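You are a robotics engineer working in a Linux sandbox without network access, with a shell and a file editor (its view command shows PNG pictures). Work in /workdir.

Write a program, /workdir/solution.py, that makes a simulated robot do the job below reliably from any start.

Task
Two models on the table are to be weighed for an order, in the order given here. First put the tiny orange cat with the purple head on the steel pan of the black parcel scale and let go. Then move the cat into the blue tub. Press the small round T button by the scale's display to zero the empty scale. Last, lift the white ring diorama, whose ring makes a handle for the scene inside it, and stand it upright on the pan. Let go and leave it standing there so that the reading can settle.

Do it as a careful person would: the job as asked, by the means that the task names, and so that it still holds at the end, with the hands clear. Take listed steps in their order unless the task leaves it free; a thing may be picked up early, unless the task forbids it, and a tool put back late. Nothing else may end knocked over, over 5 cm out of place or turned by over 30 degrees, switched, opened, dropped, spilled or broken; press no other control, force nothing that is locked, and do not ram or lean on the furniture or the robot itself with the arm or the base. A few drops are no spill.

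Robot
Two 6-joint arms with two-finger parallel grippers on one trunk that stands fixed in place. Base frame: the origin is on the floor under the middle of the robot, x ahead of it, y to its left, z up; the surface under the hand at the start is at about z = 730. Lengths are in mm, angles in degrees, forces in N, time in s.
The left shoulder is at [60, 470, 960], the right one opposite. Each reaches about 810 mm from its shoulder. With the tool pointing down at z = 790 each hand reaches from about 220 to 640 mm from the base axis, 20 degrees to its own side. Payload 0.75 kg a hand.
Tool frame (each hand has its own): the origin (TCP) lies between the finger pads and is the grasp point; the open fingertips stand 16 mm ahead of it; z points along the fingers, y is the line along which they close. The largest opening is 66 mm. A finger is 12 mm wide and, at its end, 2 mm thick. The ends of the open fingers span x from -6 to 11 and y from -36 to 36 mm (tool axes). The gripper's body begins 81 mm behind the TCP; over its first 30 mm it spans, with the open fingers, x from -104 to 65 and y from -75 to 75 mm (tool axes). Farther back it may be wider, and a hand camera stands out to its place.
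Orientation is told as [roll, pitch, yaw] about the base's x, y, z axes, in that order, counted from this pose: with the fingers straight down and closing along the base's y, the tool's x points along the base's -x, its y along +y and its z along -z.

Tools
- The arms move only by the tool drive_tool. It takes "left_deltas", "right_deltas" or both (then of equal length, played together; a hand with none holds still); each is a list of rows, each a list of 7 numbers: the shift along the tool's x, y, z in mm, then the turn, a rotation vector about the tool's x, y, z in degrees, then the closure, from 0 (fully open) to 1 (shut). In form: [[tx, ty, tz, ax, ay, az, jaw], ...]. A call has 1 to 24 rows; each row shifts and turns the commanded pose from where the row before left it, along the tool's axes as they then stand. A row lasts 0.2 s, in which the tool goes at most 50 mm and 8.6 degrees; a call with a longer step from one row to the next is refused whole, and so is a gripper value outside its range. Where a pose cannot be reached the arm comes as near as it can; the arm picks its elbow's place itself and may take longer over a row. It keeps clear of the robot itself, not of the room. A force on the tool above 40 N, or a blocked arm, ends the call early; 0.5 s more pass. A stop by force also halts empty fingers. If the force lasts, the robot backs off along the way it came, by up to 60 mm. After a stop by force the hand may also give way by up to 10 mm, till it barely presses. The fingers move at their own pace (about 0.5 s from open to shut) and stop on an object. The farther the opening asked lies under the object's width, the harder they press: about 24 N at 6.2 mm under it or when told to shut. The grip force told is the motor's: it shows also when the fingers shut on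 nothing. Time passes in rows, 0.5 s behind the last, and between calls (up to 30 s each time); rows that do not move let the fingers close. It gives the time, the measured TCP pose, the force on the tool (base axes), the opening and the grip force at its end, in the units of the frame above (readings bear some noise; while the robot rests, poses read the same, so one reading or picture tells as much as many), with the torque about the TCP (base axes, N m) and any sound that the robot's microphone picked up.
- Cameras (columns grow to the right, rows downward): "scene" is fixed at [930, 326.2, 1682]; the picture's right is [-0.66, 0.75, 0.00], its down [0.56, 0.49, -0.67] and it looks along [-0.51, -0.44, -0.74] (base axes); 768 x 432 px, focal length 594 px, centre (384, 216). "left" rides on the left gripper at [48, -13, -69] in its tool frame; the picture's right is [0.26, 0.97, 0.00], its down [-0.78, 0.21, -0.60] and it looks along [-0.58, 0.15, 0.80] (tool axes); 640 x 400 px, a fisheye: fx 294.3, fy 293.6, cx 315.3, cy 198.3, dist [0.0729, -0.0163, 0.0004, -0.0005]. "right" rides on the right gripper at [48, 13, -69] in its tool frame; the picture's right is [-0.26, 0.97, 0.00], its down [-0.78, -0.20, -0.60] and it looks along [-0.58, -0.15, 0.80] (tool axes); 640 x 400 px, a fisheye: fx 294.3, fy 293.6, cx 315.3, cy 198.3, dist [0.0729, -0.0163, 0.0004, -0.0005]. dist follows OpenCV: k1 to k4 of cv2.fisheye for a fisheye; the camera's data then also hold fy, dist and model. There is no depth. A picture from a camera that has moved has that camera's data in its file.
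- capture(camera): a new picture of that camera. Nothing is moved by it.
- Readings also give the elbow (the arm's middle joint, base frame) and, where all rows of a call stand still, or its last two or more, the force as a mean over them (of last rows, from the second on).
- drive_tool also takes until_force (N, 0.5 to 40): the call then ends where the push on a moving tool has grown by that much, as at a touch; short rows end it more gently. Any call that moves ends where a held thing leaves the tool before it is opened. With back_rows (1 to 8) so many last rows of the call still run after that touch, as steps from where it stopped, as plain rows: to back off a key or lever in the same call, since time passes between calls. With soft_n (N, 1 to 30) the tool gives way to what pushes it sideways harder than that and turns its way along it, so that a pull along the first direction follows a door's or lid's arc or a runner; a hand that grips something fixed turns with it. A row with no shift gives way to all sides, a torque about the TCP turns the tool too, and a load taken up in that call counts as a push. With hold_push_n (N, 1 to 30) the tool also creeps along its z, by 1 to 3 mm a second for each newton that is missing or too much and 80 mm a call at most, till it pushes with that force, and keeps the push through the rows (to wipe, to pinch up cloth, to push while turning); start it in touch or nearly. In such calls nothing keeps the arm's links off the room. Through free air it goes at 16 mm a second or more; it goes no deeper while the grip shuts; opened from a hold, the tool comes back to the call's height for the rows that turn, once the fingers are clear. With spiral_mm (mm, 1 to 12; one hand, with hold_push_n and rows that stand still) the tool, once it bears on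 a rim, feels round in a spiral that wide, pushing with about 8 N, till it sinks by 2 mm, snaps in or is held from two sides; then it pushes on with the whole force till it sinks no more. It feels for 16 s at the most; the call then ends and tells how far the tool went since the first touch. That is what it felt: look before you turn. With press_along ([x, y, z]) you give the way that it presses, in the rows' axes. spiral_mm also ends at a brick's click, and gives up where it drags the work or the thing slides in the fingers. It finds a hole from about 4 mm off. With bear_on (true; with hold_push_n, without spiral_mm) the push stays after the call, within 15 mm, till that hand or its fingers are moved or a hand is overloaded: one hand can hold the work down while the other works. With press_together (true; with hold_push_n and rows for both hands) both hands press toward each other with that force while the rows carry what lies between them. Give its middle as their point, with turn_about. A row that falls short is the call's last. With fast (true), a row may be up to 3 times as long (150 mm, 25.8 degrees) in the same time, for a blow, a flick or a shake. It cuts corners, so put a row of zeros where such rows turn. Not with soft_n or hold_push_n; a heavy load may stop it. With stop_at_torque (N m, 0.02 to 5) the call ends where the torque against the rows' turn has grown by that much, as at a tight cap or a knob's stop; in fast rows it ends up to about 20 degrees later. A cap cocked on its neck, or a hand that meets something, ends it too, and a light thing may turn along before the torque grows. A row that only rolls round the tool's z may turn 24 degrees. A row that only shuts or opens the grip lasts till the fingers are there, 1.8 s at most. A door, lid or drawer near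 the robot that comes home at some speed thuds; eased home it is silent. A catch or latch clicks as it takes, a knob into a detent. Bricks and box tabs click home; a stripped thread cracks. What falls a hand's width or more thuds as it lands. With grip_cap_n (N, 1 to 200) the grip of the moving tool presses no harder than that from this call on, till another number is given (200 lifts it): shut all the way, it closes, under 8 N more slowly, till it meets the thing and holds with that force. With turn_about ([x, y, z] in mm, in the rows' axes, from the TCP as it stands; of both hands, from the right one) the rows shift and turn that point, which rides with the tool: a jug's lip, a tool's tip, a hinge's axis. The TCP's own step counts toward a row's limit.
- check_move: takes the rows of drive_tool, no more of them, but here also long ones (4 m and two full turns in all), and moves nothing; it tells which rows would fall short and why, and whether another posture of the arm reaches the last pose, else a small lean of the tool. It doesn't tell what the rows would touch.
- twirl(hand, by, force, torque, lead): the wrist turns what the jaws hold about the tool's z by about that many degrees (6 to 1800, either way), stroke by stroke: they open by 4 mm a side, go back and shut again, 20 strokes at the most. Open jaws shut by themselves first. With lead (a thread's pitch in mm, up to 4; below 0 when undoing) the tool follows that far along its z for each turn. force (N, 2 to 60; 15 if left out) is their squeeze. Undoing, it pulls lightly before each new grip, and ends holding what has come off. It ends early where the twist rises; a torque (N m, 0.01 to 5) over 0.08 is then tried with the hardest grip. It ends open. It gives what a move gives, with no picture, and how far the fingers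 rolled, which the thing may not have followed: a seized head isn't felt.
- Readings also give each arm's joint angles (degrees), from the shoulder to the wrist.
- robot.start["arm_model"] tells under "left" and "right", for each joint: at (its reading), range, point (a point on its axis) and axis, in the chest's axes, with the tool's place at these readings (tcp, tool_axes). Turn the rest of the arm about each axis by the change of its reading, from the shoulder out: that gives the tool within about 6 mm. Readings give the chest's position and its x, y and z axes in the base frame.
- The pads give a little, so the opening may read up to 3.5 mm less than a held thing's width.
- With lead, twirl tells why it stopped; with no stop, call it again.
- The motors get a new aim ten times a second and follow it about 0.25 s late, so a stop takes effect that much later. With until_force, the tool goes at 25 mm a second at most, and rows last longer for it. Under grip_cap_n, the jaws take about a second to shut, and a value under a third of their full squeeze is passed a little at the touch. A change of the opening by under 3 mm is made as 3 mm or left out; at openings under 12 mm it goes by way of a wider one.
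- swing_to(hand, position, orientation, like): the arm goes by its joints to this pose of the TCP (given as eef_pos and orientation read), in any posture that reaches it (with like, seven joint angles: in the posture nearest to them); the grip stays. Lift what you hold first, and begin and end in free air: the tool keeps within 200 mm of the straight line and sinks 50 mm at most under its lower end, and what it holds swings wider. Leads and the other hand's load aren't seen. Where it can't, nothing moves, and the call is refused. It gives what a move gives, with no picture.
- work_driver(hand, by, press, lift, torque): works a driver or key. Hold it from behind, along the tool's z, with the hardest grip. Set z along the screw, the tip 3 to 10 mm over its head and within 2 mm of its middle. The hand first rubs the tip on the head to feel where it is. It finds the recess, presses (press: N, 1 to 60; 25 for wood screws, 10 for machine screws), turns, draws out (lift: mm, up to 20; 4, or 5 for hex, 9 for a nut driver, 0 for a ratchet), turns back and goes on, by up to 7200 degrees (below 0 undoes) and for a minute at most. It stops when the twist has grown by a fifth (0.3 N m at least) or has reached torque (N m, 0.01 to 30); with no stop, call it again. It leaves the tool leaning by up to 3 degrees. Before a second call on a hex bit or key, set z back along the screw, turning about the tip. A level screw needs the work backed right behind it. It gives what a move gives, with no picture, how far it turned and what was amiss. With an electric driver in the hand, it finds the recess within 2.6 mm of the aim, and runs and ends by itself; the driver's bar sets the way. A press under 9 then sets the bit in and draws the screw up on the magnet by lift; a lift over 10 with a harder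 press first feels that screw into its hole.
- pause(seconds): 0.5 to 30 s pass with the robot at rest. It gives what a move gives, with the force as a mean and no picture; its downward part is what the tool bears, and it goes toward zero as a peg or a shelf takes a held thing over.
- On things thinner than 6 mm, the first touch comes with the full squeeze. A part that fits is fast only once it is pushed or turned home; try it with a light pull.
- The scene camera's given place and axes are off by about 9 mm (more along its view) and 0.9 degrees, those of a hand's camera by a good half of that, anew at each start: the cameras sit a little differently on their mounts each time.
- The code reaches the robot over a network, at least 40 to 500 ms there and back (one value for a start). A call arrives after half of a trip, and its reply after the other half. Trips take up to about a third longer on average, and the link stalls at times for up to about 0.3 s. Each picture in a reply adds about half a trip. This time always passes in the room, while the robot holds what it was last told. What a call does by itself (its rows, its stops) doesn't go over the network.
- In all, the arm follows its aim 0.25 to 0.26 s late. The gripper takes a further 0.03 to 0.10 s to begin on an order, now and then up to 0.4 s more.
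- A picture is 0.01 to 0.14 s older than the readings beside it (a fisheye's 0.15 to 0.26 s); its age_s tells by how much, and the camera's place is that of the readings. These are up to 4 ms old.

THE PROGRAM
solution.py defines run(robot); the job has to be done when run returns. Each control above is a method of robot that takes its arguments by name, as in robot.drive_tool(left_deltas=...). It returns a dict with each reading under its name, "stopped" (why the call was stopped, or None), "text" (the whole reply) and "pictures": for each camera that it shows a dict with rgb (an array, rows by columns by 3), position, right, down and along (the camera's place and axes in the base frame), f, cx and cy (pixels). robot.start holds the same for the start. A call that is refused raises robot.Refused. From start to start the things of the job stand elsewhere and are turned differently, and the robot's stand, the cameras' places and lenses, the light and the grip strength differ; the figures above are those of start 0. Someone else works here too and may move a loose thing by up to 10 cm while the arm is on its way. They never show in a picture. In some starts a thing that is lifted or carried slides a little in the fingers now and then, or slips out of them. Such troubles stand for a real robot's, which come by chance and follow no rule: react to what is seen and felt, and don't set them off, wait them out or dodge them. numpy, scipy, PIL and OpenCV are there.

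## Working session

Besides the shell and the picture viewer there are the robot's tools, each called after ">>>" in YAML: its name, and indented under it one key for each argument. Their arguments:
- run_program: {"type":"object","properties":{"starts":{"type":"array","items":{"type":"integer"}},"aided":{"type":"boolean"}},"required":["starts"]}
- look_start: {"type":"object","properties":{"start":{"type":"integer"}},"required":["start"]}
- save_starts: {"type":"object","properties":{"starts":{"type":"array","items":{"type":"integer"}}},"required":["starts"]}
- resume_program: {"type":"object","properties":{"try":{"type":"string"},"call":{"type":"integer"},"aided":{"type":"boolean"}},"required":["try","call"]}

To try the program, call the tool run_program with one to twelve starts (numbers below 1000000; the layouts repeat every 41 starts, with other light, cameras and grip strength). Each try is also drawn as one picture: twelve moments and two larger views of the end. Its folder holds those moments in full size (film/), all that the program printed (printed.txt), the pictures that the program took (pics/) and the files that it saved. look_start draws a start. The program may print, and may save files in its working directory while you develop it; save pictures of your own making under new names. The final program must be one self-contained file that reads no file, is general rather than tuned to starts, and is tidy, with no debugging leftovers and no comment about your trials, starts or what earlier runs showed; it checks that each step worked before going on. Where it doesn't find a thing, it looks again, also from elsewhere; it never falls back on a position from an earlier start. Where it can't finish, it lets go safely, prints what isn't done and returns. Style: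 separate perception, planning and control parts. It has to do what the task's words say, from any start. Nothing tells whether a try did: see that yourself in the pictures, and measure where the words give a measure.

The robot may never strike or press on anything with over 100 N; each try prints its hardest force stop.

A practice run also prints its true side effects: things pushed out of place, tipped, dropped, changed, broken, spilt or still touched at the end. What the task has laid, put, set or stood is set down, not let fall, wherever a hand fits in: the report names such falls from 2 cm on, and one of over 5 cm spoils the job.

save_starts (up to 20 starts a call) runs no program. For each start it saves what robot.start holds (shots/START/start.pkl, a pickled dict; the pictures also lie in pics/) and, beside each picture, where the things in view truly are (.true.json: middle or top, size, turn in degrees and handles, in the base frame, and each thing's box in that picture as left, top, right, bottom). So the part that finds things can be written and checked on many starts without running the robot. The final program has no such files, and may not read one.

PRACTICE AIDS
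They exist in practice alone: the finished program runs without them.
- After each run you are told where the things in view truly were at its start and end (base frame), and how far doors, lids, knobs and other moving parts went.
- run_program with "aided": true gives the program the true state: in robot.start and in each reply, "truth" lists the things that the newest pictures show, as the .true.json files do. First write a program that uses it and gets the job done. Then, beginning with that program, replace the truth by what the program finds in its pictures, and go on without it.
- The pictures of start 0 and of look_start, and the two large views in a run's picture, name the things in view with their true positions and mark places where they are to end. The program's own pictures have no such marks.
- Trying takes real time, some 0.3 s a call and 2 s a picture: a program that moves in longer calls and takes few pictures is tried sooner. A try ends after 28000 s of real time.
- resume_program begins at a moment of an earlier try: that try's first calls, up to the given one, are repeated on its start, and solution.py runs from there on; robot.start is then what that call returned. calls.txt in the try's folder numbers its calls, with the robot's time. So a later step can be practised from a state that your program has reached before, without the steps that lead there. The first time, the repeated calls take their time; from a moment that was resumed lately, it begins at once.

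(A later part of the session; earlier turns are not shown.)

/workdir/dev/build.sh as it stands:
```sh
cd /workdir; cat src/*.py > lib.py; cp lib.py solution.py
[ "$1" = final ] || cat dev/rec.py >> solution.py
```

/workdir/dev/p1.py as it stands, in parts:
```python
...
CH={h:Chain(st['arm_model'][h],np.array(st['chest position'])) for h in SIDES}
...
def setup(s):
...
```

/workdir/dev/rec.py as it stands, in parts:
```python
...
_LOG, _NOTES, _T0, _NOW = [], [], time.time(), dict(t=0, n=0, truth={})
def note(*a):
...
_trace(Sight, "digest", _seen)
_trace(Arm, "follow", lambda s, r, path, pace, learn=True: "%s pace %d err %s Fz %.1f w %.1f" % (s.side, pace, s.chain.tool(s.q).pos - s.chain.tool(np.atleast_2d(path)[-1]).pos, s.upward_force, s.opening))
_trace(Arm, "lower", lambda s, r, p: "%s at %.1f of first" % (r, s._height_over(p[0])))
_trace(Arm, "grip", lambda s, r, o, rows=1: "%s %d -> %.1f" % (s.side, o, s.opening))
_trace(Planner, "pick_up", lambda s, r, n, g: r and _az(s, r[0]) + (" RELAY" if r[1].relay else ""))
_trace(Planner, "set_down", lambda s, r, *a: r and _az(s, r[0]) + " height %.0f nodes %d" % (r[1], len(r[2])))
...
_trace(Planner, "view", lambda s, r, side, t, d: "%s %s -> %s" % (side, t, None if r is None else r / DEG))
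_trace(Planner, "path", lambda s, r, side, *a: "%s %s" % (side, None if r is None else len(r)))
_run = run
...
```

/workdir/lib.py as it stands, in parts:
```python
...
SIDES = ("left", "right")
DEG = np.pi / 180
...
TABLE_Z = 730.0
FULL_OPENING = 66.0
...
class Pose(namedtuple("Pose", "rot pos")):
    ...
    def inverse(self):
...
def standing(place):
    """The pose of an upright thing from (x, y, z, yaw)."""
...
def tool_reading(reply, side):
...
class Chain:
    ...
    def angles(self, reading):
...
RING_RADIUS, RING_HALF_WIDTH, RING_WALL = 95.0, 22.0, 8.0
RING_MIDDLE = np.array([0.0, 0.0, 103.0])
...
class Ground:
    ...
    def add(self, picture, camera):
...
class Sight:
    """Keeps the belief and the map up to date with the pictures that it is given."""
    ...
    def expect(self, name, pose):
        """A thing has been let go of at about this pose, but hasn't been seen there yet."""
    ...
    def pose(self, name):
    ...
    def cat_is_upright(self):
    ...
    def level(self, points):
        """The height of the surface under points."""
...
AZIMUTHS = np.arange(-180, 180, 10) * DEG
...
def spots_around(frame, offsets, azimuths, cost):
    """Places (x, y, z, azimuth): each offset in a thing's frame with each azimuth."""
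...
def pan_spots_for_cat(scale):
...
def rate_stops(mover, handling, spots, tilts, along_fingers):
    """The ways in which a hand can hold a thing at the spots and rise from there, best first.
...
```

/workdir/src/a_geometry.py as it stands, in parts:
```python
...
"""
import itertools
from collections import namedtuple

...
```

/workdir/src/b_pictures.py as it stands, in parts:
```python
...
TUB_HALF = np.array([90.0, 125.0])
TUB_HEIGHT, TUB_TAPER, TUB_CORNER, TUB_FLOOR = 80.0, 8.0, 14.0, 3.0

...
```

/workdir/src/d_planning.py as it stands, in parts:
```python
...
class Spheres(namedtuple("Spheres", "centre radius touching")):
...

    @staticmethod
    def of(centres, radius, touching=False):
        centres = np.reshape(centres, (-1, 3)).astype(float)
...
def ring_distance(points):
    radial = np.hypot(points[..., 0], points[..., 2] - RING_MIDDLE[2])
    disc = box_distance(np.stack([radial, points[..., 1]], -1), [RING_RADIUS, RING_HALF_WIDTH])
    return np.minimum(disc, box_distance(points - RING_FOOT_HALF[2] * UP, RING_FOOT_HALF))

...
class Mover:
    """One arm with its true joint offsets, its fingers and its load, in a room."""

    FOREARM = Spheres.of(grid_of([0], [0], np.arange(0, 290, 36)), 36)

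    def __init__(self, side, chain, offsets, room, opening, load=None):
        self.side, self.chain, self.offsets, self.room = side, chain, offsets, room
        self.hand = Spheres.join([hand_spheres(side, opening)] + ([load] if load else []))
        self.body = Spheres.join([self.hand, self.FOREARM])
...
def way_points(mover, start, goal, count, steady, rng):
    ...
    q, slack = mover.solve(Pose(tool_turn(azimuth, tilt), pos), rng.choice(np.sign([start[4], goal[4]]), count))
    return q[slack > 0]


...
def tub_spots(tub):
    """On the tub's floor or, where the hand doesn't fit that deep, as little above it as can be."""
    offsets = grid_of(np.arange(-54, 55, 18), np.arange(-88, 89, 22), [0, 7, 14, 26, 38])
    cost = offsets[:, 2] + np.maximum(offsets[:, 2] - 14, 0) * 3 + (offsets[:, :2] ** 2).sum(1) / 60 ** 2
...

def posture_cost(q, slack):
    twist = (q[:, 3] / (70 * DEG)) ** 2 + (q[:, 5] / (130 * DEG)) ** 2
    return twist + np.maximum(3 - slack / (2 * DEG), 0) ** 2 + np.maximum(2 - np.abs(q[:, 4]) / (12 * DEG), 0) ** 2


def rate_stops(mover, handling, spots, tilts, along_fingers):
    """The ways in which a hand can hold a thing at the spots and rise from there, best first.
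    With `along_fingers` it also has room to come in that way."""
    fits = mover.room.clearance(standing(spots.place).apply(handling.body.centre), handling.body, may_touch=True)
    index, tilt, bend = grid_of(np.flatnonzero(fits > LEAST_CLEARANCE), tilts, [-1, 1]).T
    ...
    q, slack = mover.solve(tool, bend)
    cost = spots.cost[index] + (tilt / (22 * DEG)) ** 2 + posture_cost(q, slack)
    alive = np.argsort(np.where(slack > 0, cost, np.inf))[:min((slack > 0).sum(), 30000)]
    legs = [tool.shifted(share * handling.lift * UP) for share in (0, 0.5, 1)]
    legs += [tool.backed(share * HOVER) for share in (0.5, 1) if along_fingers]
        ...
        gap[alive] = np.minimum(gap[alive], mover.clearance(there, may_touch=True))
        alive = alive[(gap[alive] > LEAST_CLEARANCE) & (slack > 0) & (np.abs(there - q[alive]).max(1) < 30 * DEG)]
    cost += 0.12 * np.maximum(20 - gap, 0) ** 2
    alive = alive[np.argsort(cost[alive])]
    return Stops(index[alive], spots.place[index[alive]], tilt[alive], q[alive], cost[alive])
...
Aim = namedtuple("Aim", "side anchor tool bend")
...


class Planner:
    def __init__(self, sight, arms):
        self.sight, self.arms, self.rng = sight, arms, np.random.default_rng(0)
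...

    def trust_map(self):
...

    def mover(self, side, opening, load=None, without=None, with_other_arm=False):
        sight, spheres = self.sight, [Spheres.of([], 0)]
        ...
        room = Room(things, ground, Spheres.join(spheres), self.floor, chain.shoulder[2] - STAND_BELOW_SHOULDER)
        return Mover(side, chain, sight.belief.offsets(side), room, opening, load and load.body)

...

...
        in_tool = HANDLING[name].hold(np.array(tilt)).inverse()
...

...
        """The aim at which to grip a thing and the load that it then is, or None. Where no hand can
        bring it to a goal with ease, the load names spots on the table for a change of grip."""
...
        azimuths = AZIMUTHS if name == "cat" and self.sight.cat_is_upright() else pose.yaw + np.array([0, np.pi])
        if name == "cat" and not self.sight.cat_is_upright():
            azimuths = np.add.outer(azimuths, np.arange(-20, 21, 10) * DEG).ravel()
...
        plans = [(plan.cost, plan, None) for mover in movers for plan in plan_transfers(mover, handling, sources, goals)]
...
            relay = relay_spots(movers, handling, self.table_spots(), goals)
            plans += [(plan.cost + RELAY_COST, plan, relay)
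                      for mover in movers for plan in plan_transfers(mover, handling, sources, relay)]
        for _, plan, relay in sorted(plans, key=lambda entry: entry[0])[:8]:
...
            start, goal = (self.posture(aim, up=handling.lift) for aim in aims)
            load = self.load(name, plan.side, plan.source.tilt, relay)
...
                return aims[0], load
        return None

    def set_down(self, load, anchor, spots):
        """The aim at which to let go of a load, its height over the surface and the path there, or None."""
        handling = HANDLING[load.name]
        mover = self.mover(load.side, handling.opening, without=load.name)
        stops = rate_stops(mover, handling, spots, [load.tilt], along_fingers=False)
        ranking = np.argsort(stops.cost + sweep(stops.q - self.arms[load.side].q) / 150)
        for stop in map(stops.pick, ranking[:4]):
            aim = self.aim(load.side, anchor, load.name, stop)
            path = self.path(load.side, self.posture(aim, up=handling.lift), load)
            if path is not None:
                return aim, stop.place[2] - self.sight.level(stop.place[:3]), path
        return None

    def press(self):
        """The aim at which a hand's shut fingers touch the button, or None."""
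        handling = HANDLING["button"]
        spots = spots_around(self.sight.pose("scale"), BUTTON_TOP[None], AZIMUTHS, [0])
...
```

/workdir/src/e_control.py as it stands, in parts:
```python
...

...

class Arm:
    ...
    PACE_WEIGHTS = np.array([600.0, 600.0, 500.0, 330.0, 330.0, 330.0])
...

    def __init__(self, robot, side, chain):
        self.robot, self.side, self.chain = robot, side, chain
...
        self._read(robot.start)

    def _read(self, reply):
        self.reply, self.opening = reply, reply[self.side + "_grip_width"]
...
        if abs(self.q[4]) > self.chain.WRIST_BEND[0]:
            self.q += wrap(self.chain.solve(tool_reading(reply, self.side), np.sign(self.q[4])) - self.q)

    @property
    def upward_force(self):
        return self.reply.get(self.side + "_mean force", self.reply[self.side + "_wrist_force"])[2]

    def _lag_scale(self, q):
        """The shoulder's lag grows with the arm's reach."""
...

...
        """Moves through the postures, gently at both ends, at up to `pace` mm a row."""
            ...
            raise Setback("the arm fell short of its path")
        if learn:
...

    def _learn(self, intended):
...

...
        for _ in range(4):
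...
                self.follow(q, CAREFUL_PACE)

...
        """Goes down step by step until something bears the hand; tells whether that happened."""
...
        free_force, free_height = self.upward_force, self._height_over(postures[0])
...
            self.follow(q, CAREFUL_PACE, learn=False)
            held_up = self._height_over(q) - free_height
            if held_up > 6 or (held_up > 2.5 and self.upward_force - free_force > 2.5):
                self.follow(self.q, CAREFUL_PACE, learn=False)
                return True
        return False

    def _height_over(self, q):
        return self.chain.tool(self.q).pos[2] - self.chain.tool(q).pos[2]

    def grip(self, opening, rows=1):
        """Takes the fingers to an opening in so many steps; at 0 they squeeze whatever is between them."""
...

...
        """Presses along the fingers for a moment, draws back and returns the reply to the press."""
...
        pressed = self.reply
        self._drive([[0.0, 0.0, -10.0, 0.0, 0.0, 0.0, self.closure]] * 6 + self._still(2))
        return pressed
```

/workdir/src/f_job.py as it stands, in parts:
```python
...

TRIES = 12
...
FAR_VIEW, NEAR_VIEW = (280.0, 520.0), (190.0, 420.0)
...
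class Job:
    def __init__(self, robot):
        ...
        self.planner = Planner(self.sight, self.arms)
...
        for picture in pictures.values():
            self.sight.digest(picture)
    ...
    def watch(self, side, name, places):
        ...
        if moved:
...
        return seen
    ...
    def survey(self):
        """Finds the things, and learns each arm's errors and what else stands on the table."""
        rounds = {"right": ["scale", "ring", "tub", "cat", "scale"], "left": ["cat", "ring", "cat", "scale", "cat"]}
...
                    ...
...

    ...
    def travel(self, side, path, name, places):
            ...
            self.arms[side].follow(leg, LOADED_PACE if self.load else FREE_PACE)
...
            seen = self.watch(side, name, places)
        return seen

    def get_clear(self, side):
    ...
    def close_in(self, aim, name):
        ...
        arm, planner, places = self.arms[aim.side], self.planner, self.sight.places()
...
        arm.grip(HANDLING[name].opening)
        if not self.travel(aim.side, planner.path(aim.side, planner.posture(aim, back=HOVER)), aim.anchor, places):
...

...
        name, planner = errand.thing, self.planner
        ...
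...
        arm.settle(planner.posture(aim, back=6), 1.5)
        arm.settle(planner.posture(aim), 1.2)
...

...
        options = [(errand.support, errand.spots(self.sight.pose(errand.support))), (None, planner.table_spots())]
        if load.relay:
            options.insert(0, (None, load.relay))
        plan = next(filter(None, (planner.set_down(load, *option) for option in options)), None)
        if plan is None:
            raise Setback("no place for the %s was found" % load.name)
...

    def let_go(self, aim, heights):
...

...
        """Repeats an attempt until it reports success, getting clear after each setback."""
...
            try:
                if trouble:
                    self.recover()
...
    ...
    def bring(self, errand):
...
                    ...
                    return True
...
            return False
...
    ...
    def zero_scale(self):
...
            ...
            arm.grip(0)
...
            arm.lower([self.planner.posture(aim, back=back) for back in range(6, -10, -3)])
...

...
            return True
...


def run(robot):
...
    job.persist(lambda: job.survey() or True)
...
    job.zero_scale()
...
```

```bash
cd /workdir && cat > dev/ed.py <<'E'
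class F:
    def __init__(s,p): s.p='/workdir/src/'+p;s.s=open(s.p).read()
    def rep(s,a,b):
        assert s.s.count(a)==1,(s.s.count(a),a)
        s.s=s.s.replace(a,b);return s
    def cut(s,a,b,new):
        assert s.s.count(a)==1,(s.s.count(a),a)
        i=s.s.index(a);j=s.s.index(b,i+1) if b else len(s.s);s.s=s.s[:i]+new+s.s[j:];return s
    def __enter__(s): return s
    def __exit__(s,t,*a):
        if t is None: open(s.p,'w').write(s.s)
E
python3 - <<'E'
import sys;sys.path.insert(0,'dev')
from ed import F
with F('b_pictures.py') as f:
    f.rep("80.0, 8.0, 14.0, 3.0","80.0, 8.0, 14.0, 4.0")
with F('d_planning.py') as f:
    f.cut("def posture_cost","def rate_stops",'''def posture_cost(q, slack):
    """Twisted wrists, joints near their limits and a straight wrist cost something. So does a
    stretched arm, in which the joints' friction reads as a large force."""
    twist = (q[:, 3] / (70 * DEG)) ** 2 + (q[:, 5] / (130 * DEG)) ** 2
    shortfalls = [3 - slack / (2 * DEG), 2 - np.abs(q[:, 4]) / (12 * DEG), (46 * DEG - q[:, 2]) / (5 * DEG)]
    return twist + (np.maximum(shortfalls, 0) ** 2).sum(0)


''')
    f.rep('''    cost = spots.cost[index] + (tilt / (22 * DEG)) ** 2 + posture_cost(q, slack)
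    alive = np.argsort(np.where(slack > 0, cost, np.inf))[:min((slack > 0).sum(), 30000)]
''','''    cost, strain = spots.cost[index] + (tilt / (22 * DEG)) ** 2, posture_cost(q, slack)
    for posture in mover.shunned:
        cost += 15 * np.exp(-(sweep(q - posture) / 90) ** 2)
    alive = np.argsort(np.where(slack > 0, cost + strain, np.inf))[:min((slack > 0).sum(), 30000)]
''')
    f.rep('''        alive = alive[(gap[alive] > LEAST_CLEARANCE)''','''        strain[alive] = np.maximum(strain[alive], posture_cost(there, slack))
        alive = alive[(gap[alive] > LEAST_CLEARANCE)''')
    f.rep("    cost += 0.12 * np.maximum(20 - gap, 0) ** 2\n","    cost += strain + 0.12 * np.maximum(20 - gap, 0) ** 2\n")
    f.rep("    return q[slack > 0]\n","    return q[(slack > 0) & (q[:, 2] > min(start[2], goal[2], 35 * DEG) - 3 * DEG)]\n")
    f.rep('''    """One arm with its true joint offsets, its fingers and its load, in a room."""''','''    """One arm with its true joint offsets, its fingers and its load, in a room.
    `shunned` lists postures at which something went wrong."""''')
    f.rep('''opening, load=None):
        self.side, self.chain, self.offsets, self.room = side, chain, offsets, room
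''','''opening, load, shunned):
        self.side, self.chain, self.offsets, self.room, self.shunned = side, chain, offsets, room, shunned
''')
    f.rep("opening, load and load.body)","opening, load and load.body, self.shunned[side])")
    f.rep('''        self.floor = TABLE_Z + TALLEST_THING
''','''        self.floor, self.shunned = TABLE_Z + TALLEST_THING, {side: [] for side in SIDES}
''')
    f.rep('''    def mover(self, side, opening''','''    def shun(self, aim):
        self.shunned[aim.side].append(self.posture(aim))

    def mover(self, side, opening''')
with F('e_control.py') as f:
    f.rep('''FREE_PACE, LOADED_PACE, CAREFUL_PACE = 36.0, 22.0, 7.0''','''class Displaced(Setback):
    """A thing is no longer where the plan had it."""


FREE_PACE, LOADED_PACE, CAREFUL_PACE = 45.0, 26.0, 10.0''')
    f.rep('''        self.lags, self.command, self.closure = self.FIRST_LAGS.copy(), None, 0.0
''','''        self.lags, self.command, self.closure, self.clicks = self.FIRST_LAGS.copy(), None, 0.0, 0
''')
    f.rep('''        self.q = self.chain.angles(reply[self.side + "_joint angles"])
''','''        self.clicks += any(line.startswith("heard") and "click" in line for line in reply["text"].splitlines())
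        self.q = self.chain.angles(reply[self.side + "_joint angles"])
''')
    f.cut("    @property\n    def upward_force","    def _lag_scale","")
    f.rep("    def follow(self, path, pace, learn=True):","    def follow(self, path, pace):")
    f.rep('''        if learn:
            self._learn(lag)
''','''        self._learn(lag)
''')
    f.cut("    def settle(","    def _height_over",'''    def settle(self, q, tolerance):
        """Corrects the joints that are noticeably off until the tool is near enough to a posture."""
        for _ in range(4):
            if self.miss(q) > tolerance:
                self.follow(np.where(np.abs(q - self.q) * JOINT_REACHES > 0.35, q, self.q), CAREFUL_PACE)

    def lower(self, postures):
        """Goes down step by step until something holds the hand up, then takes the pressure off.
        Tells whether that happened."""
        self.follow(postures[0], CAREFUL_PACE)
        lag, least = postures[0] - self.command, self._height_over(postures[0])
        for q in postures[1:]:
            self._drive(self._rows_to(q - lag) + self._still(2))
            least = min(least, self._height_over(q))
            if self._height_over(q) - least > self.HELD_UP:
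                relieved = q + (postures[0] - postures[1]) * 0.8 * (self._height_over(q) - least) / FEELING_STEP
                self._drive(self._rows_to(relieved - lag) + self._still(1))
                return True
        return False

''')
    f.rep('''    ROWS_A_CALL, ROW_SHIFT, ROW_TURN = 24, 45.0, 8 * DEG
''','''    ROWS_A_CALL, ROW_SHIFT, ROW_TURN = 24, 45.0, 8 * DEG
    HELD_UP = 4.0
''')
    f.rep("26.0, 10.0\n","26.0, 10.0\nFEELING_STEP = 3.0\n")
    f.cut("    def push(",None,'''    def push(self, force):
        """Presses along the fingers for a moment, then draws back."""
        self.command = None
        self._drive(self._still(10), hold_push_n=force)
        self._drive([[0.0, 0.0, -10.0, 0.0, 0.0, 0.0, self.closure]] * 5 + self._still(2))
''')
with F('f_job.py') as f:
    f.rep("TRIES = 12\nLOOK_EVERY = 170.0","TRIES = 14\nLOOK_EVERY = 200.0\nHARDEST_PRESS = 27.0")
    f.rep('raise Setback("the %s is not where it was" % moved[0])','raise Displaced("the %s is not where it was" % moved[0])')
    f.rep("        self.load = None\n        for picture","        self.load = self.aim = None\n        for picture")
    f.rep('''        self.make_way_for(aim.side)
        arm.grip(HANDLING''','''        self.aim = aim
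        self.make_way_for(aim.side)
        arm.grip(HANDLING''')
    f.rep('''        aim, height, path = plan
        self.travel(load.side, path, errand.support, places)
        self.arms[load.side].settle(planner.posture(aim, up=HANDLING[load.name].lift), 2.5)
        self.let_go(aim, np.arange(15, -1 if height > 1 else -13, -3))
''','''        self.aim, height, path = plan
        self.travel(load.side, path, errand.support, places)
        self.arms[load.side].settle(planner.posture(self.aim, up=HANDLING[load.name].lift), 3.0)
        self.let_go(self.aim, np.arange(18, -1 if height > 1 else -16, -FEELING_STEP))
''')
    f.rep('''        self.check_load()
        arm.follow(lifted, CAREFUL_PACE)
''','''        self.check_load()
        self.aim = None
        arm.follow(lifted, CAREFUL_PACE)
''')
    f.rep('''                trouble = None
                if attempt():
                    return
            except (Setback, self.robot.Refused) as setback:
                trouble = setback
''','''                trouble = self.aim = None
                if attempt():
                    return
            except (Setback, self.robot.Refused) as setback:
                trouble = setback
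                if self.aim and not isinstance(setback, Displaced):
                    self.planner.shun(self.aim)
''')
    f.cut("            arm.settle(self.planner.posture(aim, back=12), 1.2)","    def withdraw",'''            arm.settle(self.planner.posture(aim, back=14), 1.5)
            clicks = arm.clicks
            arm.lower([self.planner.posture(aim, back=back) for back in np.arange(6, -16, -FEELING_STEP)])
            if arm.clicks == clicks:
                arm.push(HARDEST_PRESS)
            arm.follow(self.planner.posture(aim, back=HOVER), CAREFUL_PACE)
            arm.grip(FULL_OPENING)
            if arm.clicks == clicks:
                raise Setback("the button didn't click")
            return True
        self.persist(attempt)

''')
E
sed -i 's/lambda s, r, path, pace, learn=True: "%s pace %d err %s Fz %.1f w %.1f" % (s.side, pace, s.chain.tool(s.q).pos - s.chain.tool(np.atleast_2d(path)\[-1\]).pos, s.upward_force, s.opening))/lambda s, r, path, pace: "%s pace %d err %s F %s elbow %.0f w %.1f" % (s.side, pace, s.chain.tool(s.q).pos - s.chain.tool(np.atleast_2d(path)[-1]).pos, np.array(s.reply[s.side + "_wrist_force"]).round(), s.q[2] \/ DEG, s.opening))/' dev/rec.py
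cat >> dev/rec.py <<'E'
_ho = Arm._height_over
def _height_over(s, q):
    r = _ho(s, q)
    if _NOW.get("ho") != _NOW["n"]: _NOW["ho"] = _NOW["n"]; note("   feel over %.1f z %.1f Fz %.1f" % (r, s.chain.tool(s.q).pos[2], s.reply[s.side + "_wrist_force"][2]))
    return r
Arm._height_over = _height_over
E
sh dev/build.sh; grep -n "heard" runs/009_start4/calls.txt | head -3; python3 - <<'E'
import sys;sys.path[:0]=['dev','.']
from lg import *
L=load('009');r=L[147][2];print({k:v for k,v in r.items() if 'left' not in k and 'right' not in k and k not in('text','truth')});print(r['text'][-200:])
E
cat > dev/p3.py <<'E'
# the planner on true layouts
import sys,pickle,time;sys.path[:0]=['dev','.']
from p1 import *
class A:
    def __init__(s,h): s.chain=CH[h];s.opening=66;s.q=None
def make(s):
    P,g=setup(s);S=Sight(CH,{h:tool_reading(st,h).inverse()@Picture(h,st['pictures'][h]).read_pose for h in SIDES});S.ground=g
    for k in('scale','ring','tub'): S.expect(k,standing(P[k]))
    S.expect('cat',standing(P['cat']));arms={h:A(h) for h in SIDES};pl=Planner(S,arms);pl.trust_map()
    for h in SIDES: arms[h].q=pl.rest_posture(h)
    return S,pl,arms
if __name__=='__main__':
  for s in (map(int,sys.argv[1:]) if sys.argv[1:] else range(41)):
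    S,pl,arms=make(s);out='%2d'%s;t0=time.time()
    for e in(CAT_TO_PAN,CAT_TO_TUB,RING_TO_PAN):
        out+=' |'
        for leg in range(3):
            for h in SIDES: arms[h].q=pl.rest_posture(h);arms[h].opening=HANDLING[e.thing].opening
            r=pl.pick_up(e.thing,e.spots(S.pose(e.support)))
            if r is None: out+=' NOGRIP';break
            aim,load=r;H=HANDLING[e.thing];a=arms[aim.side]
            if pl.path(aim.side,pl.posture(aim,back=HOVER)) is None: out+=' NOAPPROACH'
            a.q=pl.posture(aim,up=H.lift);el=a.q[2];a.opening=21 if e.thing=='cat' else 44
            r=pl.set_down(load,None,load.relay) if load.relay else pl.set_down(load,e.support,e.spots(S.pose(e.support)))
            if r is None: out+=' NOPLACE';break
            aim,h,path=r;out+=' %s t%3.0f e%3.0f'%(aim.side[0],load.tilt/DEG,min(el,path[-1][2])/DEG)+(' h%2.0f'%h if e is CAT_TO_TUB else '')
            p=pl._frame(aim.anchor)@aim.tool@H.hold(np.array(load.tilt)).inverse();S.expect(e.thing,standing([*p.pos[:2],S.level(p.pos),p.yaw]))
            if not load.relay: break
            out+=' >'
    print(out,'%.0fs'%(time.time()-t0),flush=True)
E
OMP_NUM_THREADS=1 timeout 560 python3 dev/p3.py
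```

```text
{'stopped': None, 'time_s': 372.7, 'chest position': [0.0, -0.3, 960.1], 'chest axes': [[1.0, 0.0, 0.0], [0.0, 1.0, 0.0], [0.0, 0.0, 1.0]], 'heard': 'click', 'pictures': {}}
[202.0, -351.1, 1203.1]
right joints allow a turn about the tool's z of: [170.0, -170.0]
chest position: [0.0, -0.3, 960.1]
chest axes: [[1.0, 0.0, 0.0], [0.0, 1.0, 0.0], [0.0, 0.0, 1.0]]
heard: click
 0 | l t 20 e 42 > r t  0 e 65 | r t 20 e 30 h14 | r t-55 e 37 18s
 1 | r t  5 e 49 | r t-25 e 35 h14 | r t 50 e 44 10s
 2 | l t 40 e 47 | r t 35 e 43 h 0 | r t-55 e 42 4s
 3 | l t 30 e 43 | r t  5 e 43 h 0 | r t-45 e 37 6s
 4 | r t 25 e 50 | r t 40 e 41 h 0 | l t 65 e 40 6s
 5 | r t 45 e 54 | r t 45 e 40 h14 | l t 65 e 40 8s
 6 | r t-30 e 75 | r t-25 e 30 h14 | l t 65 e 40 8s
 7 | r t 35 e 49 | r t 45 e 45 h 0 | r t-25 e 42 11s
 8 | r t  5 e 58 | r t 35 e 45 h 0 | l t 55 e 41 6s
 9 | l t  5 e 47 > r t 10 e 76 | r t 40 e 47 h 0 | r t-45 e 40 16s
10 | r t 20 e 44 | r t-30 e 32 h26 | r t-25 e 45 11s
11 | l t 45 e 46 | r t 30 e 35 h38 | r t-45 e 38 7s
12 | r t  0 e 56 | r t 20 e 39 h 0 | l t 55 e 41 7s
13 | r t  0 e 49 | r t-30 e 37 h26 | l t 25 e 41 > r t 10 e 43 17s
14 | l t  0 e 60 > r t 15 e 32 | r t  0 e 47 h 0 | r t-15 e 48 24s
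15 | r t  5 e 46 | r t 20 e 42 h 0 | r t-35 e 44 7s
16 | l t 45 e 48 | r t 40 e 44 h 0 | r t-55 e 40 4s
17 | NOGRIP | NOGRIP | r t-10 e 31 8s
18 | l t 35 e 38 | r t 20 e 46 h 0 | r t-15 e 45 9s
19 | r t 20 e 47 | r t 40 e 34 h26 | r t 50 e 41 9s
20 | r t  0 e 61 | r t-25 e 38 h14 | r t 25 e 46 12s
21 | r t 15 e 44 | r t 15 e 48 h 0 | l t 35 e 43 > r t  0 e 49 17s
22 | r t 30 e 46 | r t-25 e 33 h14 | l t 40 e 45 > r t  5 e 47 13s
23 | r t 35 e 47 | r t 45 e 43 h 0 | l t 65 e 39 4s
24 | l t 45 e 49 | r t-30 e 33 h26 | l t 65 e 40 11s
25 | r t 10 e 52 | r t 35 e 36 h14 | r t-40 e 43 9s
26 | l t 30 e 43 | r t 50 e 43 h14 | l t 55 e 41 10s
27 | r t 40 e 49 | r t 30 e 41 h 0 | r t-50 e 43 6s
28 | r t 40 e 51 | r t 40 e 42 h 0 | l t 40 e 41 > r t 15 e 47 11s
29 | r t 20 e 47 | r t 30 e 37 h 0 | l t 65 e 42 6s
30 | r t 20 e 37 | r t 30 e 35 h38 | r t 15 e 46 8s
31 | l t 40 e 47 | r t 30 e 36 h38 | l t 65 e 42 6s
32 | r t 45 e 44 | r t 50 e 44 h14 | r t-35 e 43 9s
33 | l t  5 e 80 > r t 30 e 45 | r t 30 e 30 h38 | r t 35 e 45 19s
34 | r t 20 e 47 | r t 40 e 43 h 0 | r t-55 e 37 6s
35 | l t  0 e 86 > r t 20 e 43 | r t 40 e 42 h 0 | r t-15 e 43 18s
36 | r t 15 e 39 | r t 45 e 43 h 0 | r t-15 e 46 13s
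37 | r t 40 e 51 | r t 35 e 46 h 0 | r t 25 e 44 7s
38 | r t 25 e 44 | r t 45 e 41 h 7 | l t 65 e 42 10s
39 | r t 40 e 70 | r t 30 e 39 h 0 | l t 65 e 40 5s
40 | l t  5 e 83 > r t 15 e 45 | r t 40 e 42 h 0 | r t-50 e 38 15s
```

```bash
cd /workdir && cat > dev/p4.py <<'E'
from p3 import *
s=int(sys.argv[1]);S,pl,arms=make(s);P,g=setup(s);print(P,g.c)
H=HANDLING['cat'];src=spots_around(S.pose('cat'),np.zeros((1,3)),AZIMUTHS,[0]);M=[pl.mover(h,H.opening,without='cat') for h in SIDES]
for m in M:
    t=rate_stops(m,H,src,H.tilts,True);print(m.side,len(t.cost),[(int(t.place[i,3]/DEG),round(t.tilt[i]/DEG),int(t.cost[i])) for i in range(min(8,len(t.cost)))])
goals=pan_spots_for_cat(S.pose('scale'));ts=pl.table_spots();relay=relay_spots(M,H,ts,goals);print(len(ts.cost),len(relay.cost))
for m in M:
    for p in plan_transfers(m,H,src,relay):
        aims=[pl.aim(p.side,'cat','cat',x) for x in(p.source,p.goal)];a,b=(pl.posture(x,up=H.lift) for x in aims);load=pl.load('cat',p.side,p.source.tilt)
        print(p.side,p.source.tilt/DEG,p.goal.place,p.cost,a/DEG,b/DEG,pl.path(p.side,b,load,a) is not None)
E
OMP_NUM_THREADS=1 python3 dev/p4.py 17
```

```text
{'scale': array([ 420., -220.,  730.,    0.]), 'ring': array([395., -32., 730.,  -1.]), 'tub': array([ 769., -293.,  730.,    3.]), 'cat': array([324., 109., 730.,  -0.])} [(array([386., 142.]), 24, 25), (array([465., 123.]), 28, 66), (array([385., 200.]), 17, 40), (array([450., 190.]), 24, 36), (array([495., 229.]), 20, 48)]
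left 244 [(50, -5, 0), (40, -10, 0), (50, 0, 0), (50, -10, 0), (40, -15, 0), (50, -15, 0), (-140, 15, 1), (40, -5, 1)]
right 0 []
5256 1224
```

View /workdir/shots/17/pics/000_scene.png

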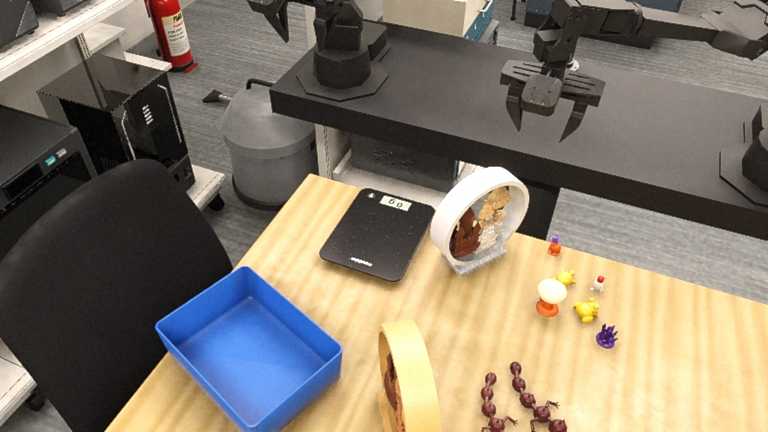

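```bash
cd /workdir && cat >> dev/p4.py <<'E'
tl=np.unique(rate_stops(M[0],H,src,H.tilts,True).tilt);print('source tilts',tl/DEG)
a=rate_stops(M[0],H,ts,H.tilts,False);b=rate_stops(M[1],H,ts,H.tilts,True)
for x in np.arange(250,661,30):
    row=''
    for y in np.arange(-160,161,30):
        f=lambda s:(lambda m:'%3.0f/%-3.0f'%(s.tilt[m][0]/DEG,s.cost[m][0]) if m.any() else '   .   ')((abs(s.place[:,0]-x)<1)&(abs(s.place[:,1]-y)<1))
        row+=f(a)+f(b)+'|'
    print(x,row)
E
OMP_NUM_THREADS=1 python3 dev/p4.py 17 | tail -16
```

```text
5256 1224
source tilts [-25. -20. -15. -10.  -5.   0.   5.  10.  15.  20.  25.  30.  35.  40.  45.  50.]
250    .      .   |   .      .   |   .      .   |   .      .   |   .      .   |   .      .   |   .      .   |   .      .   |   .      .   |   .      .   |   .      .   |
280    .      .   |   .      .   |   .      .   |   .      .   |   .      .   |   .      .   |   .      .   |   .      .   |   .      .   |   .      .   |   .      .   |
310    .      .   |   .      .   |   .      .   |   .      .   |   .      .   |   .      .   |   .      .   |   .      .   |   .      .   |   .      .   |   .      .   |
340    .      .   |   .      .   |   .      .   |   .      .   |   .      .   |   .      .   |   .      .   |   .      .   |   .      .   |   .      .   |   .      .   |
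370    .      .   |   .      .   |   .   -25/7  |   .      .   |   .      .   |   .      .   |   .      .   |-25/25    .   |-15/6     .   |   .      .   |   .      .   |
400    .      .   |   .      .   |   .   -30/22 |   .      .   |   .      .   |   .      .   |   .      .   |-10/16    .   |  0/13    .   |   .      .   |   .      .   |
430    .      .   |   .      .   |   .      .   |   .      .   |   .      .   |   .      .   |   .      .   | -5/4     .   |  5/3     .   |   .      .   |   .      .   |
460    .      .   |   .      .   |   .      .   |   .      .   |   .      .   |   .      .   | 30/21    .   | -5/4     .   |   .      .   |   .      .   |   .      .   |
490    .      .   |   .      .   |   .   -25/27 |   .      .   |   .      .   | 40/16    .   | 20/14    .   | 10/13    .   |  5/14    .   |   .      .   |   .      .   |
520    .      .   |   .      .   |   .    40/14 |   .    45/32 | 50/20    .   | 40/6     .   | 25/2     .   | 15/11    .   | -5/20    .   |  5/12    .   |  0/5     .   |
550    .    10/18 |   .    15/16 |   .    25/4  |   .    40/11 | 50/19    .   | 40/5     .   | 35/3     .   | 25/6     .   | 20/21    .   | 45/21    .   |-20/5     .   |
580    .    15/0  |   .    20/1  |   .    25/2  |   .    40/8  |   .      .   | 45/14    .   | 40/5     .   | 35/4     .   | 35/7     .   | 20/3     .   | 20/1     .   |
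610    .    20/1  |   .    25/2  |   .    35/3  |   .    40/7  |   .    50/18 |   .      .   | 50/17    .   | 45/6     .   | 35/3     .   | 30/2     .   | 25/1     .   |
640    .    30/2  |   .    35/3  |   .    40/5  |   .    45/12 |   .      .   |   .      .   |   .      .   |   .      .   | 45/8     .   | 40/4     .   | 35/3     .   |
```

```bash
cd /workdir && python3 - <<'E'
import sys;sys.path.insert(0,'dev')
from ed import F
with F('e_control.py') as f:
    f.rep('''any(line.startswith("heard") and "click" in line for line in reply["text"].splitlines())''','''"click" in str(reply.get("heard"))''')
with F('d_planning.py') as f:
    f.rep('''Load = namedtuple("Load", "name side tilt body outline relay")
''','''# A thing in a hand. `relay` holds the spots on the table that it is bound for, if it can't go straight to its goal.
Load = namedtuple("Load", "name side tilt body outline relay")
Grip = namedtuple("Grip", "aim load cost")
''')
    f.rep("    def load(self, name, side, tilt, relay=None):","    @staticmethod\n    def _load(name, side, tilt, relay):")
    f.cut("    def pick_up(","    def set_down",'''    def pick_up(self, name, goals):
        """The best grip with which to bring a thing to one of the goals, or None. Where no hand can
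        do that with ease, the thing may first go to a spot from which it can be taken in another way."""
        movers, plans = self._transfers(name, goals, None)
        if min((cost for cost, _, _ in plans), default=np.inf) > AWKWARD_COST:
            relay = relay_spots(movers, HANDLING[name], self.table_spots(), goals)
            plans += self._transfers(name, relay._replace(cost=relay.cost + RELAY_COST), relay)[1]
        return self._first_with_path(name, plans)

    def pick_up_to_put_aside(self, name, goals):
        """The best grip with which to take a thing out of the others' way, still in reach of its goals, or None."""
        movers = [self.mover(side, HANDLING[name].opening, without=name) for side in SIDES]
        spots = relay_spots(movers, HANDLING[name], self.table_spots(), goals)
        crowding = sum(np.exp(-(np.linalg.norm(spots.place[:, :3] - pose.pos, axis=1) / 190) ** 2)
                       for pose in self.sight.places().values())
        spots = spots._replace(cost=spots.cost + 100 * crowding)
        return self._first_with_path(name, self._transfers(name, spots, spots)[1])

    def _transfers(self, name, goals, relay):
        handling, pose = HANDLING[name], self.sight.pose(name)
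        azimuths = pose.yaw + np.array([0, np.pi])
        if name == "cat":
            lengthwise = np.add.outer(azimuths, np.arange(-20, 21, 10) * DEG).ravel()
            azimuths = AZIMUTHS if self.sight.cat_is_upright() else lengthwise
        sources = spots_around(pose, np.zeros((1, 3)), azimuths, [0])
        movers = [self.mover(side, handling.opening, without=name) for side in SIDES]
        return movers, [(plan.cost, plan, relay) for mover in movers for plan in plan_transfers(mover, handling, sources, goals)]

    def _first_with_path(self, name, plans):
        for cost, plan, relay in sorted(plans, key=lambda entry: entry[0])[:8]:
            aims = [self.aim(plan.side, name, name, stop) for stop in (plan.source, plan.goal)]
            start, goal = (self.posture(aim, up=HANDLING[name].lift) for aim in aims)
            load = self._load(name, plan.side, plan.source.tilt, relay)
            if self.path(plan.side, goal, load, start) is not None:
                return Grip(aims[0], load, cost)
        return None

''')
with F('f_job.py') as f:
    f.rep("HARDEST_PRESS = 27.0","HARDEST_PRESS = 27.0\nRISKY_COST = 95.0")
    f.rep("        self.load = self.aim = None\n","        self.load, self.aim, self.ring_was_put_aside = None, None, False\n")
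    f.cut("    def take(self, errand):","        arm.settle(planner.posture(aim, back=6)",'''    def choose_grip(self, errand):
        """A grip on the errand's thing or, if the ring bars the way to that, on the ring."""
        grip = self.planner.pick_up(errand.thing, errand.spots(self.sight.pose(errand.support)))
        if errand.thing != "ring" and not self.ring_was_put_aside and (grip is None or grip.cost > RISKY_COST):
            self.find("ring")
            grip = self.planner.pick_up_to_put_aside("ring", RING_TO_PAN.spots(self.sight.pose("scale"))) or grip
        if grip is None:
            self.sight.sightings[errand.thing] = []
            raise Setback("no grip on the %s was found" % errand.thing)
        return grip

    def take(self, grip):
        aim, load, _ = grip
        name, planner, arm = load.name, self.planner, self.arms[aim.side]
        self.close_in(aim, name)
''')
    f.cut("    def put(self, errand):","        plan = next(",'''    def put(self, errand):
        """Sets the load down where it is bound for or, failing that, on a free part of the table."""
        load, planner, places = self.load, self.planner, self.sight.places()
        options = [(None, load.relay)] if load.relay else []
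        if errand and errand.thing == load.name:
            options.append((errand.support, errand.spots(self.sight.pose(errand.support))))
        options.append((None, planner.table_spots()))
''')
    f.rep("self.travel(load.side, path, errand.support, places)","self.travel(load.side, path, self.aim.anchor or \"scale\", places)")
    f.rep('''                self.take(errand)
            self.put(errand)
''','''                self.take(self.choose_grip(errand))
                self.ring_was_put_aside |= self.load.name != errand.thing
            self.put(errand)
''')
    f.cut("    def withdraw(self):",None,'''    def withdraw(self):
        """Sets down what a hand still holds and takes both hands away from the table."""
        def attempt():
            if self.load:
                self.put(None)
            for side in SIDES:
                self.get_clear(side)
                self.rest(side)
            return True
        try:
            self.persist(attempt, tries=4)
        except Unfinished:
            if self.load:
                here = self.planner.aim_here(self.load.side)
                self.let_go(here, np.arange(-FEELING_STEP, TABLE_Z - here.tool.pos[2], -FEELING_STEP))
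            raise


def run(robot):
    job = Job(robot)
    steps = [("look the table over", job.survey),
             ("put the cat on the pan", lambda: job.bring(CAT_TO_PAN)),
             ("move the cat into the tub", lambda: job.bring(CAT_TO_TUB)),
             ("zero the scale", job.zero_scale),
             ("stand the ring on the pan", lambda: job.bring(RING_TO_PAN))]
    try:
        while steps:
            steps[0][1]()
            steps.pop(0)
    except Unfinished as trouble:
        print("Not done (%s): %s." % (trouble, "; ".join(words for words, _ in steps)))
    try:
        job.withdraw()
    except (Unfinished, Setback, robot.Refused) as trouble:
        print("The hands could not be taken away (%s)." % trouble)
''')
    f.rep("def persist(self, attempt):","def persist(self, attempt, tries=TRIES):")
    f.rep("for _ in range(TRIES):","for _ in range(tries):")
    f.cut("        rounds = {","        self.planner.trust_map()",'''        rounds = {"right": ["scale", "ring", "tub", "scale"], "left": ["cat", "ring", "cat", "scale", "cat"]}
        for side, names in rounds.items():
            views = itertools.cycle(names)

            def attempt():
                while len(self.sight.eyes[side]) < 2 * len(names):
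                    self.look_from_elsewhere(side, next(views), FAR_VIEW)
                return True
            for count, name in enumerate(names * 2):
                sightings = sum(cameras.count(side) for cameras in self.sight.sightings.values())
                if count < len(names) or sightings < 7 or not self.sight.finger_fits[side]:
                    self.persist(lambda: self.look_from_elsewhere(side, name, FAR_VIEW) is not None)
''')
    f.cut("            views = itertools.cycle(names)","            for count, name in enumerate(names * 2)","")
with F('a_geometry.py') as f:
    f.rep("import itertools\n","")
E
sed -i 's/_trace(Planner, "pick_up", lambda s, r, n, g: r and _az(s, r\[0\]) + (" RELAY" if r\[1\].relay else ""))/for _n in ("pick_up", "pick_up_to_put_aside"): _trace(Planner, _n, lambda s, r, n, g: r and n + " " + _az(s, r[0]) + " cost %.0f" % r.cost + (" RELAY" if r[1].relay else ""))/' dev/rec.py
sed -i 's/_trace(Planner, "path", lambda s, r, side, \*a: "%s %s" % (side, None if r is None else len(r)))/_trace(Planner, "path", lambda s, r, side, *a: "%s %s" % (side, "NONE" if r is None else len(r)))/' dev/rec.py
sh dev/build.sh
python3 - <<'E'
s=open('dev/p3.py').read()
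s=s.replace("""            if r is None: out+=' NOGRIP';break
            aim,load=r;H=HANDLING[e.thing];a=arms[aim.side]
""","""            if e.thing=='cat' and (r is None or r.cost>RISKY_COST): r=pl.pick_up_to_put_aside('ring',pan_spots_for_ring(S.pose('scale'))) or r
            if r is None: out+=' NOGRIP';break
            aim,load,c=r;H=HANDLING[load.name];a=arms[aim.side];out+=' %s c%d'%(load.name[0].upper(),c)
""").replace("a.opening=21 if e.thing=='cat'","a.opening=21 if load.name=='cat'").replace("S.expect(e.thing,","S.expect(load.name,").replace("            out+=' >'","            out+=' > %s'%p.pos[:2]").replace("range(3)","range(4)")
open('dev/p3.py','w').write(s)
E
OMP_NUM_THREADS=1 timeout 560 python3 dev/p3.py 17 0 14 33 40 11
```

```text
17 | R c102 r t 50 e 32 > [610. -40.] C c6 r t 25 e 49 | R c88 r t 50 e 44 h 0 > [370.  50.] R c104 r t 55 e 42 h 0 > [610. -10.] R c93 r t 55 e 42 h 0 > [370.  50.] R c104 r t 55 e 42 h 0 > [610. -10.] | R c43 r t 55 e 42 61s
 0 | C c22 l t 20 e 42 > [370. -70.] C c1 r t  0 e 65 | C c59 r t 20 e 30 h14 | R c19 r t-55 e 37 17s
14 | C c20 l t  0 e 60 > [310. 110.] C c18 r t 15 e 32 | C c2 r t  0 e 47 h 0 | R c3 r t-15 e 48 21s
33 | C c22 l t  5 e 80 > [370. 110.] C c7 r t 30 e 45 | R c130 r t 35 e 45 h 0 > [370.  80.] R c118 r t 55 e 42 h 0 > [610. -10.] R c93 r t 55 e 42 h 0 > [370.  80.] R c117 r t 55 e 42 h 0 > [610. -10.] | R c42 r t 55 e 42 49s
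40 | C c18 l t  5 e 83 > [310.  80.] C c5 r t 15 e 45 | C c18 r t 40 e 42 h 0 | R c16 r t-50 e 38 13s
11 | C c19 l t 45 e 46 | R c78 l t 30 e 45 h 0 > [640. 230.] R c61 l t 30 e 45 h 0 > [370.  80.] R c78 l t 30 e 45 h 0 > [640. 230.] R c61 l t 30 e 45 h 0 > [370.  80.] | R c9 r t 30 e 44 46s
```

```bash
cd /workdir && python3 - <<'E'
import sys;sys.path.insert(0,'dev')
from ed import F
with F('f_job.py') as f:
    f.rep("\nRISKY_COST = 95.0","")
    f.rep('''if errand.thing != "ring" and not self.ring_was_put_aside and (grip is None or grip.cost > RISKY_COST):''','''if grip is None and errand.thing != "ring" and not self.ring_was_put_aside:''')
    f.rep('''self.sight.pose("scale"))) or grip''','''self.sight.pose("scale")))''')
    f.rep("        aim, load, _ = grip\n","        aim, load = grip\n")
with F('d_planning.py') as f:
    f.rep('"aim load cost")','"aim load")')
    f.rep("for cost, plan, relay in sorted(","for _, plan, relay in sorted(")
    f.rep("Grip(aims[0], load, cost)","Grip(aims[0], load)")
    f.rep('''    radial = np.hypot(points[..., 0], points[..., 2] - RING_MIDDLE[2])
    disc = box_distance(np.stack([radial, points[..., 1]], -1), [RING_RADIUS, RING_HALF_WIDTH])
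''','''    """With some room to spare, since the ring topples easily."""
    radial = np.hypot(points[..., 0], points[..., 2] - RING_MIDDLE[2])
    disc = box_distance(np.stack([radial, points[..., 1]], -1), [RING_RADIUS, RING_HALF_WIDTH + 4])
''')
    f.rep("[0, 7, 14, 26, 38])","[0, 7, 14, 20, 26, 32])")
E
sed -i 's/ + " cost %.0f" % r.cost//' dev/rec.py; sed -i "s/(r is None or r.cost>RISKY_COST)/r is None/; s/aim,load,c=r/aim,load=r/; s/' %s c%d'%(load.name\[0\].upper(),c)/' '+load.name[0].upper()/" dev/p3.py
sh dev/build.sh; OMP_NUM_THREADS=1 timeout 560 python3 dev/p3.py 17 33 11 30 31
```

```text
17 | R r t 50 e 32 > [610. -40.] C r t 25 e 49 | C r t 30 e 32 h32 | R r t 50 e 44 22s
33 | C l t  5 e 80 > [370. 110.] C r t 35 e 49 | C r t 25 e 26 h32 | R r t 35 e 45 18s
11 | C l t 45 e 48 | C r t 25 e 27 h32 | R r t-45 e 38 10s
30 | C r t 20 e 37 | C r t 35 e 31 h32 | R r t 15 e 46 9s
31 | C l t 40 e 47 | C r t 35 e 35 h32 | R l t 65 e 42 8s
```

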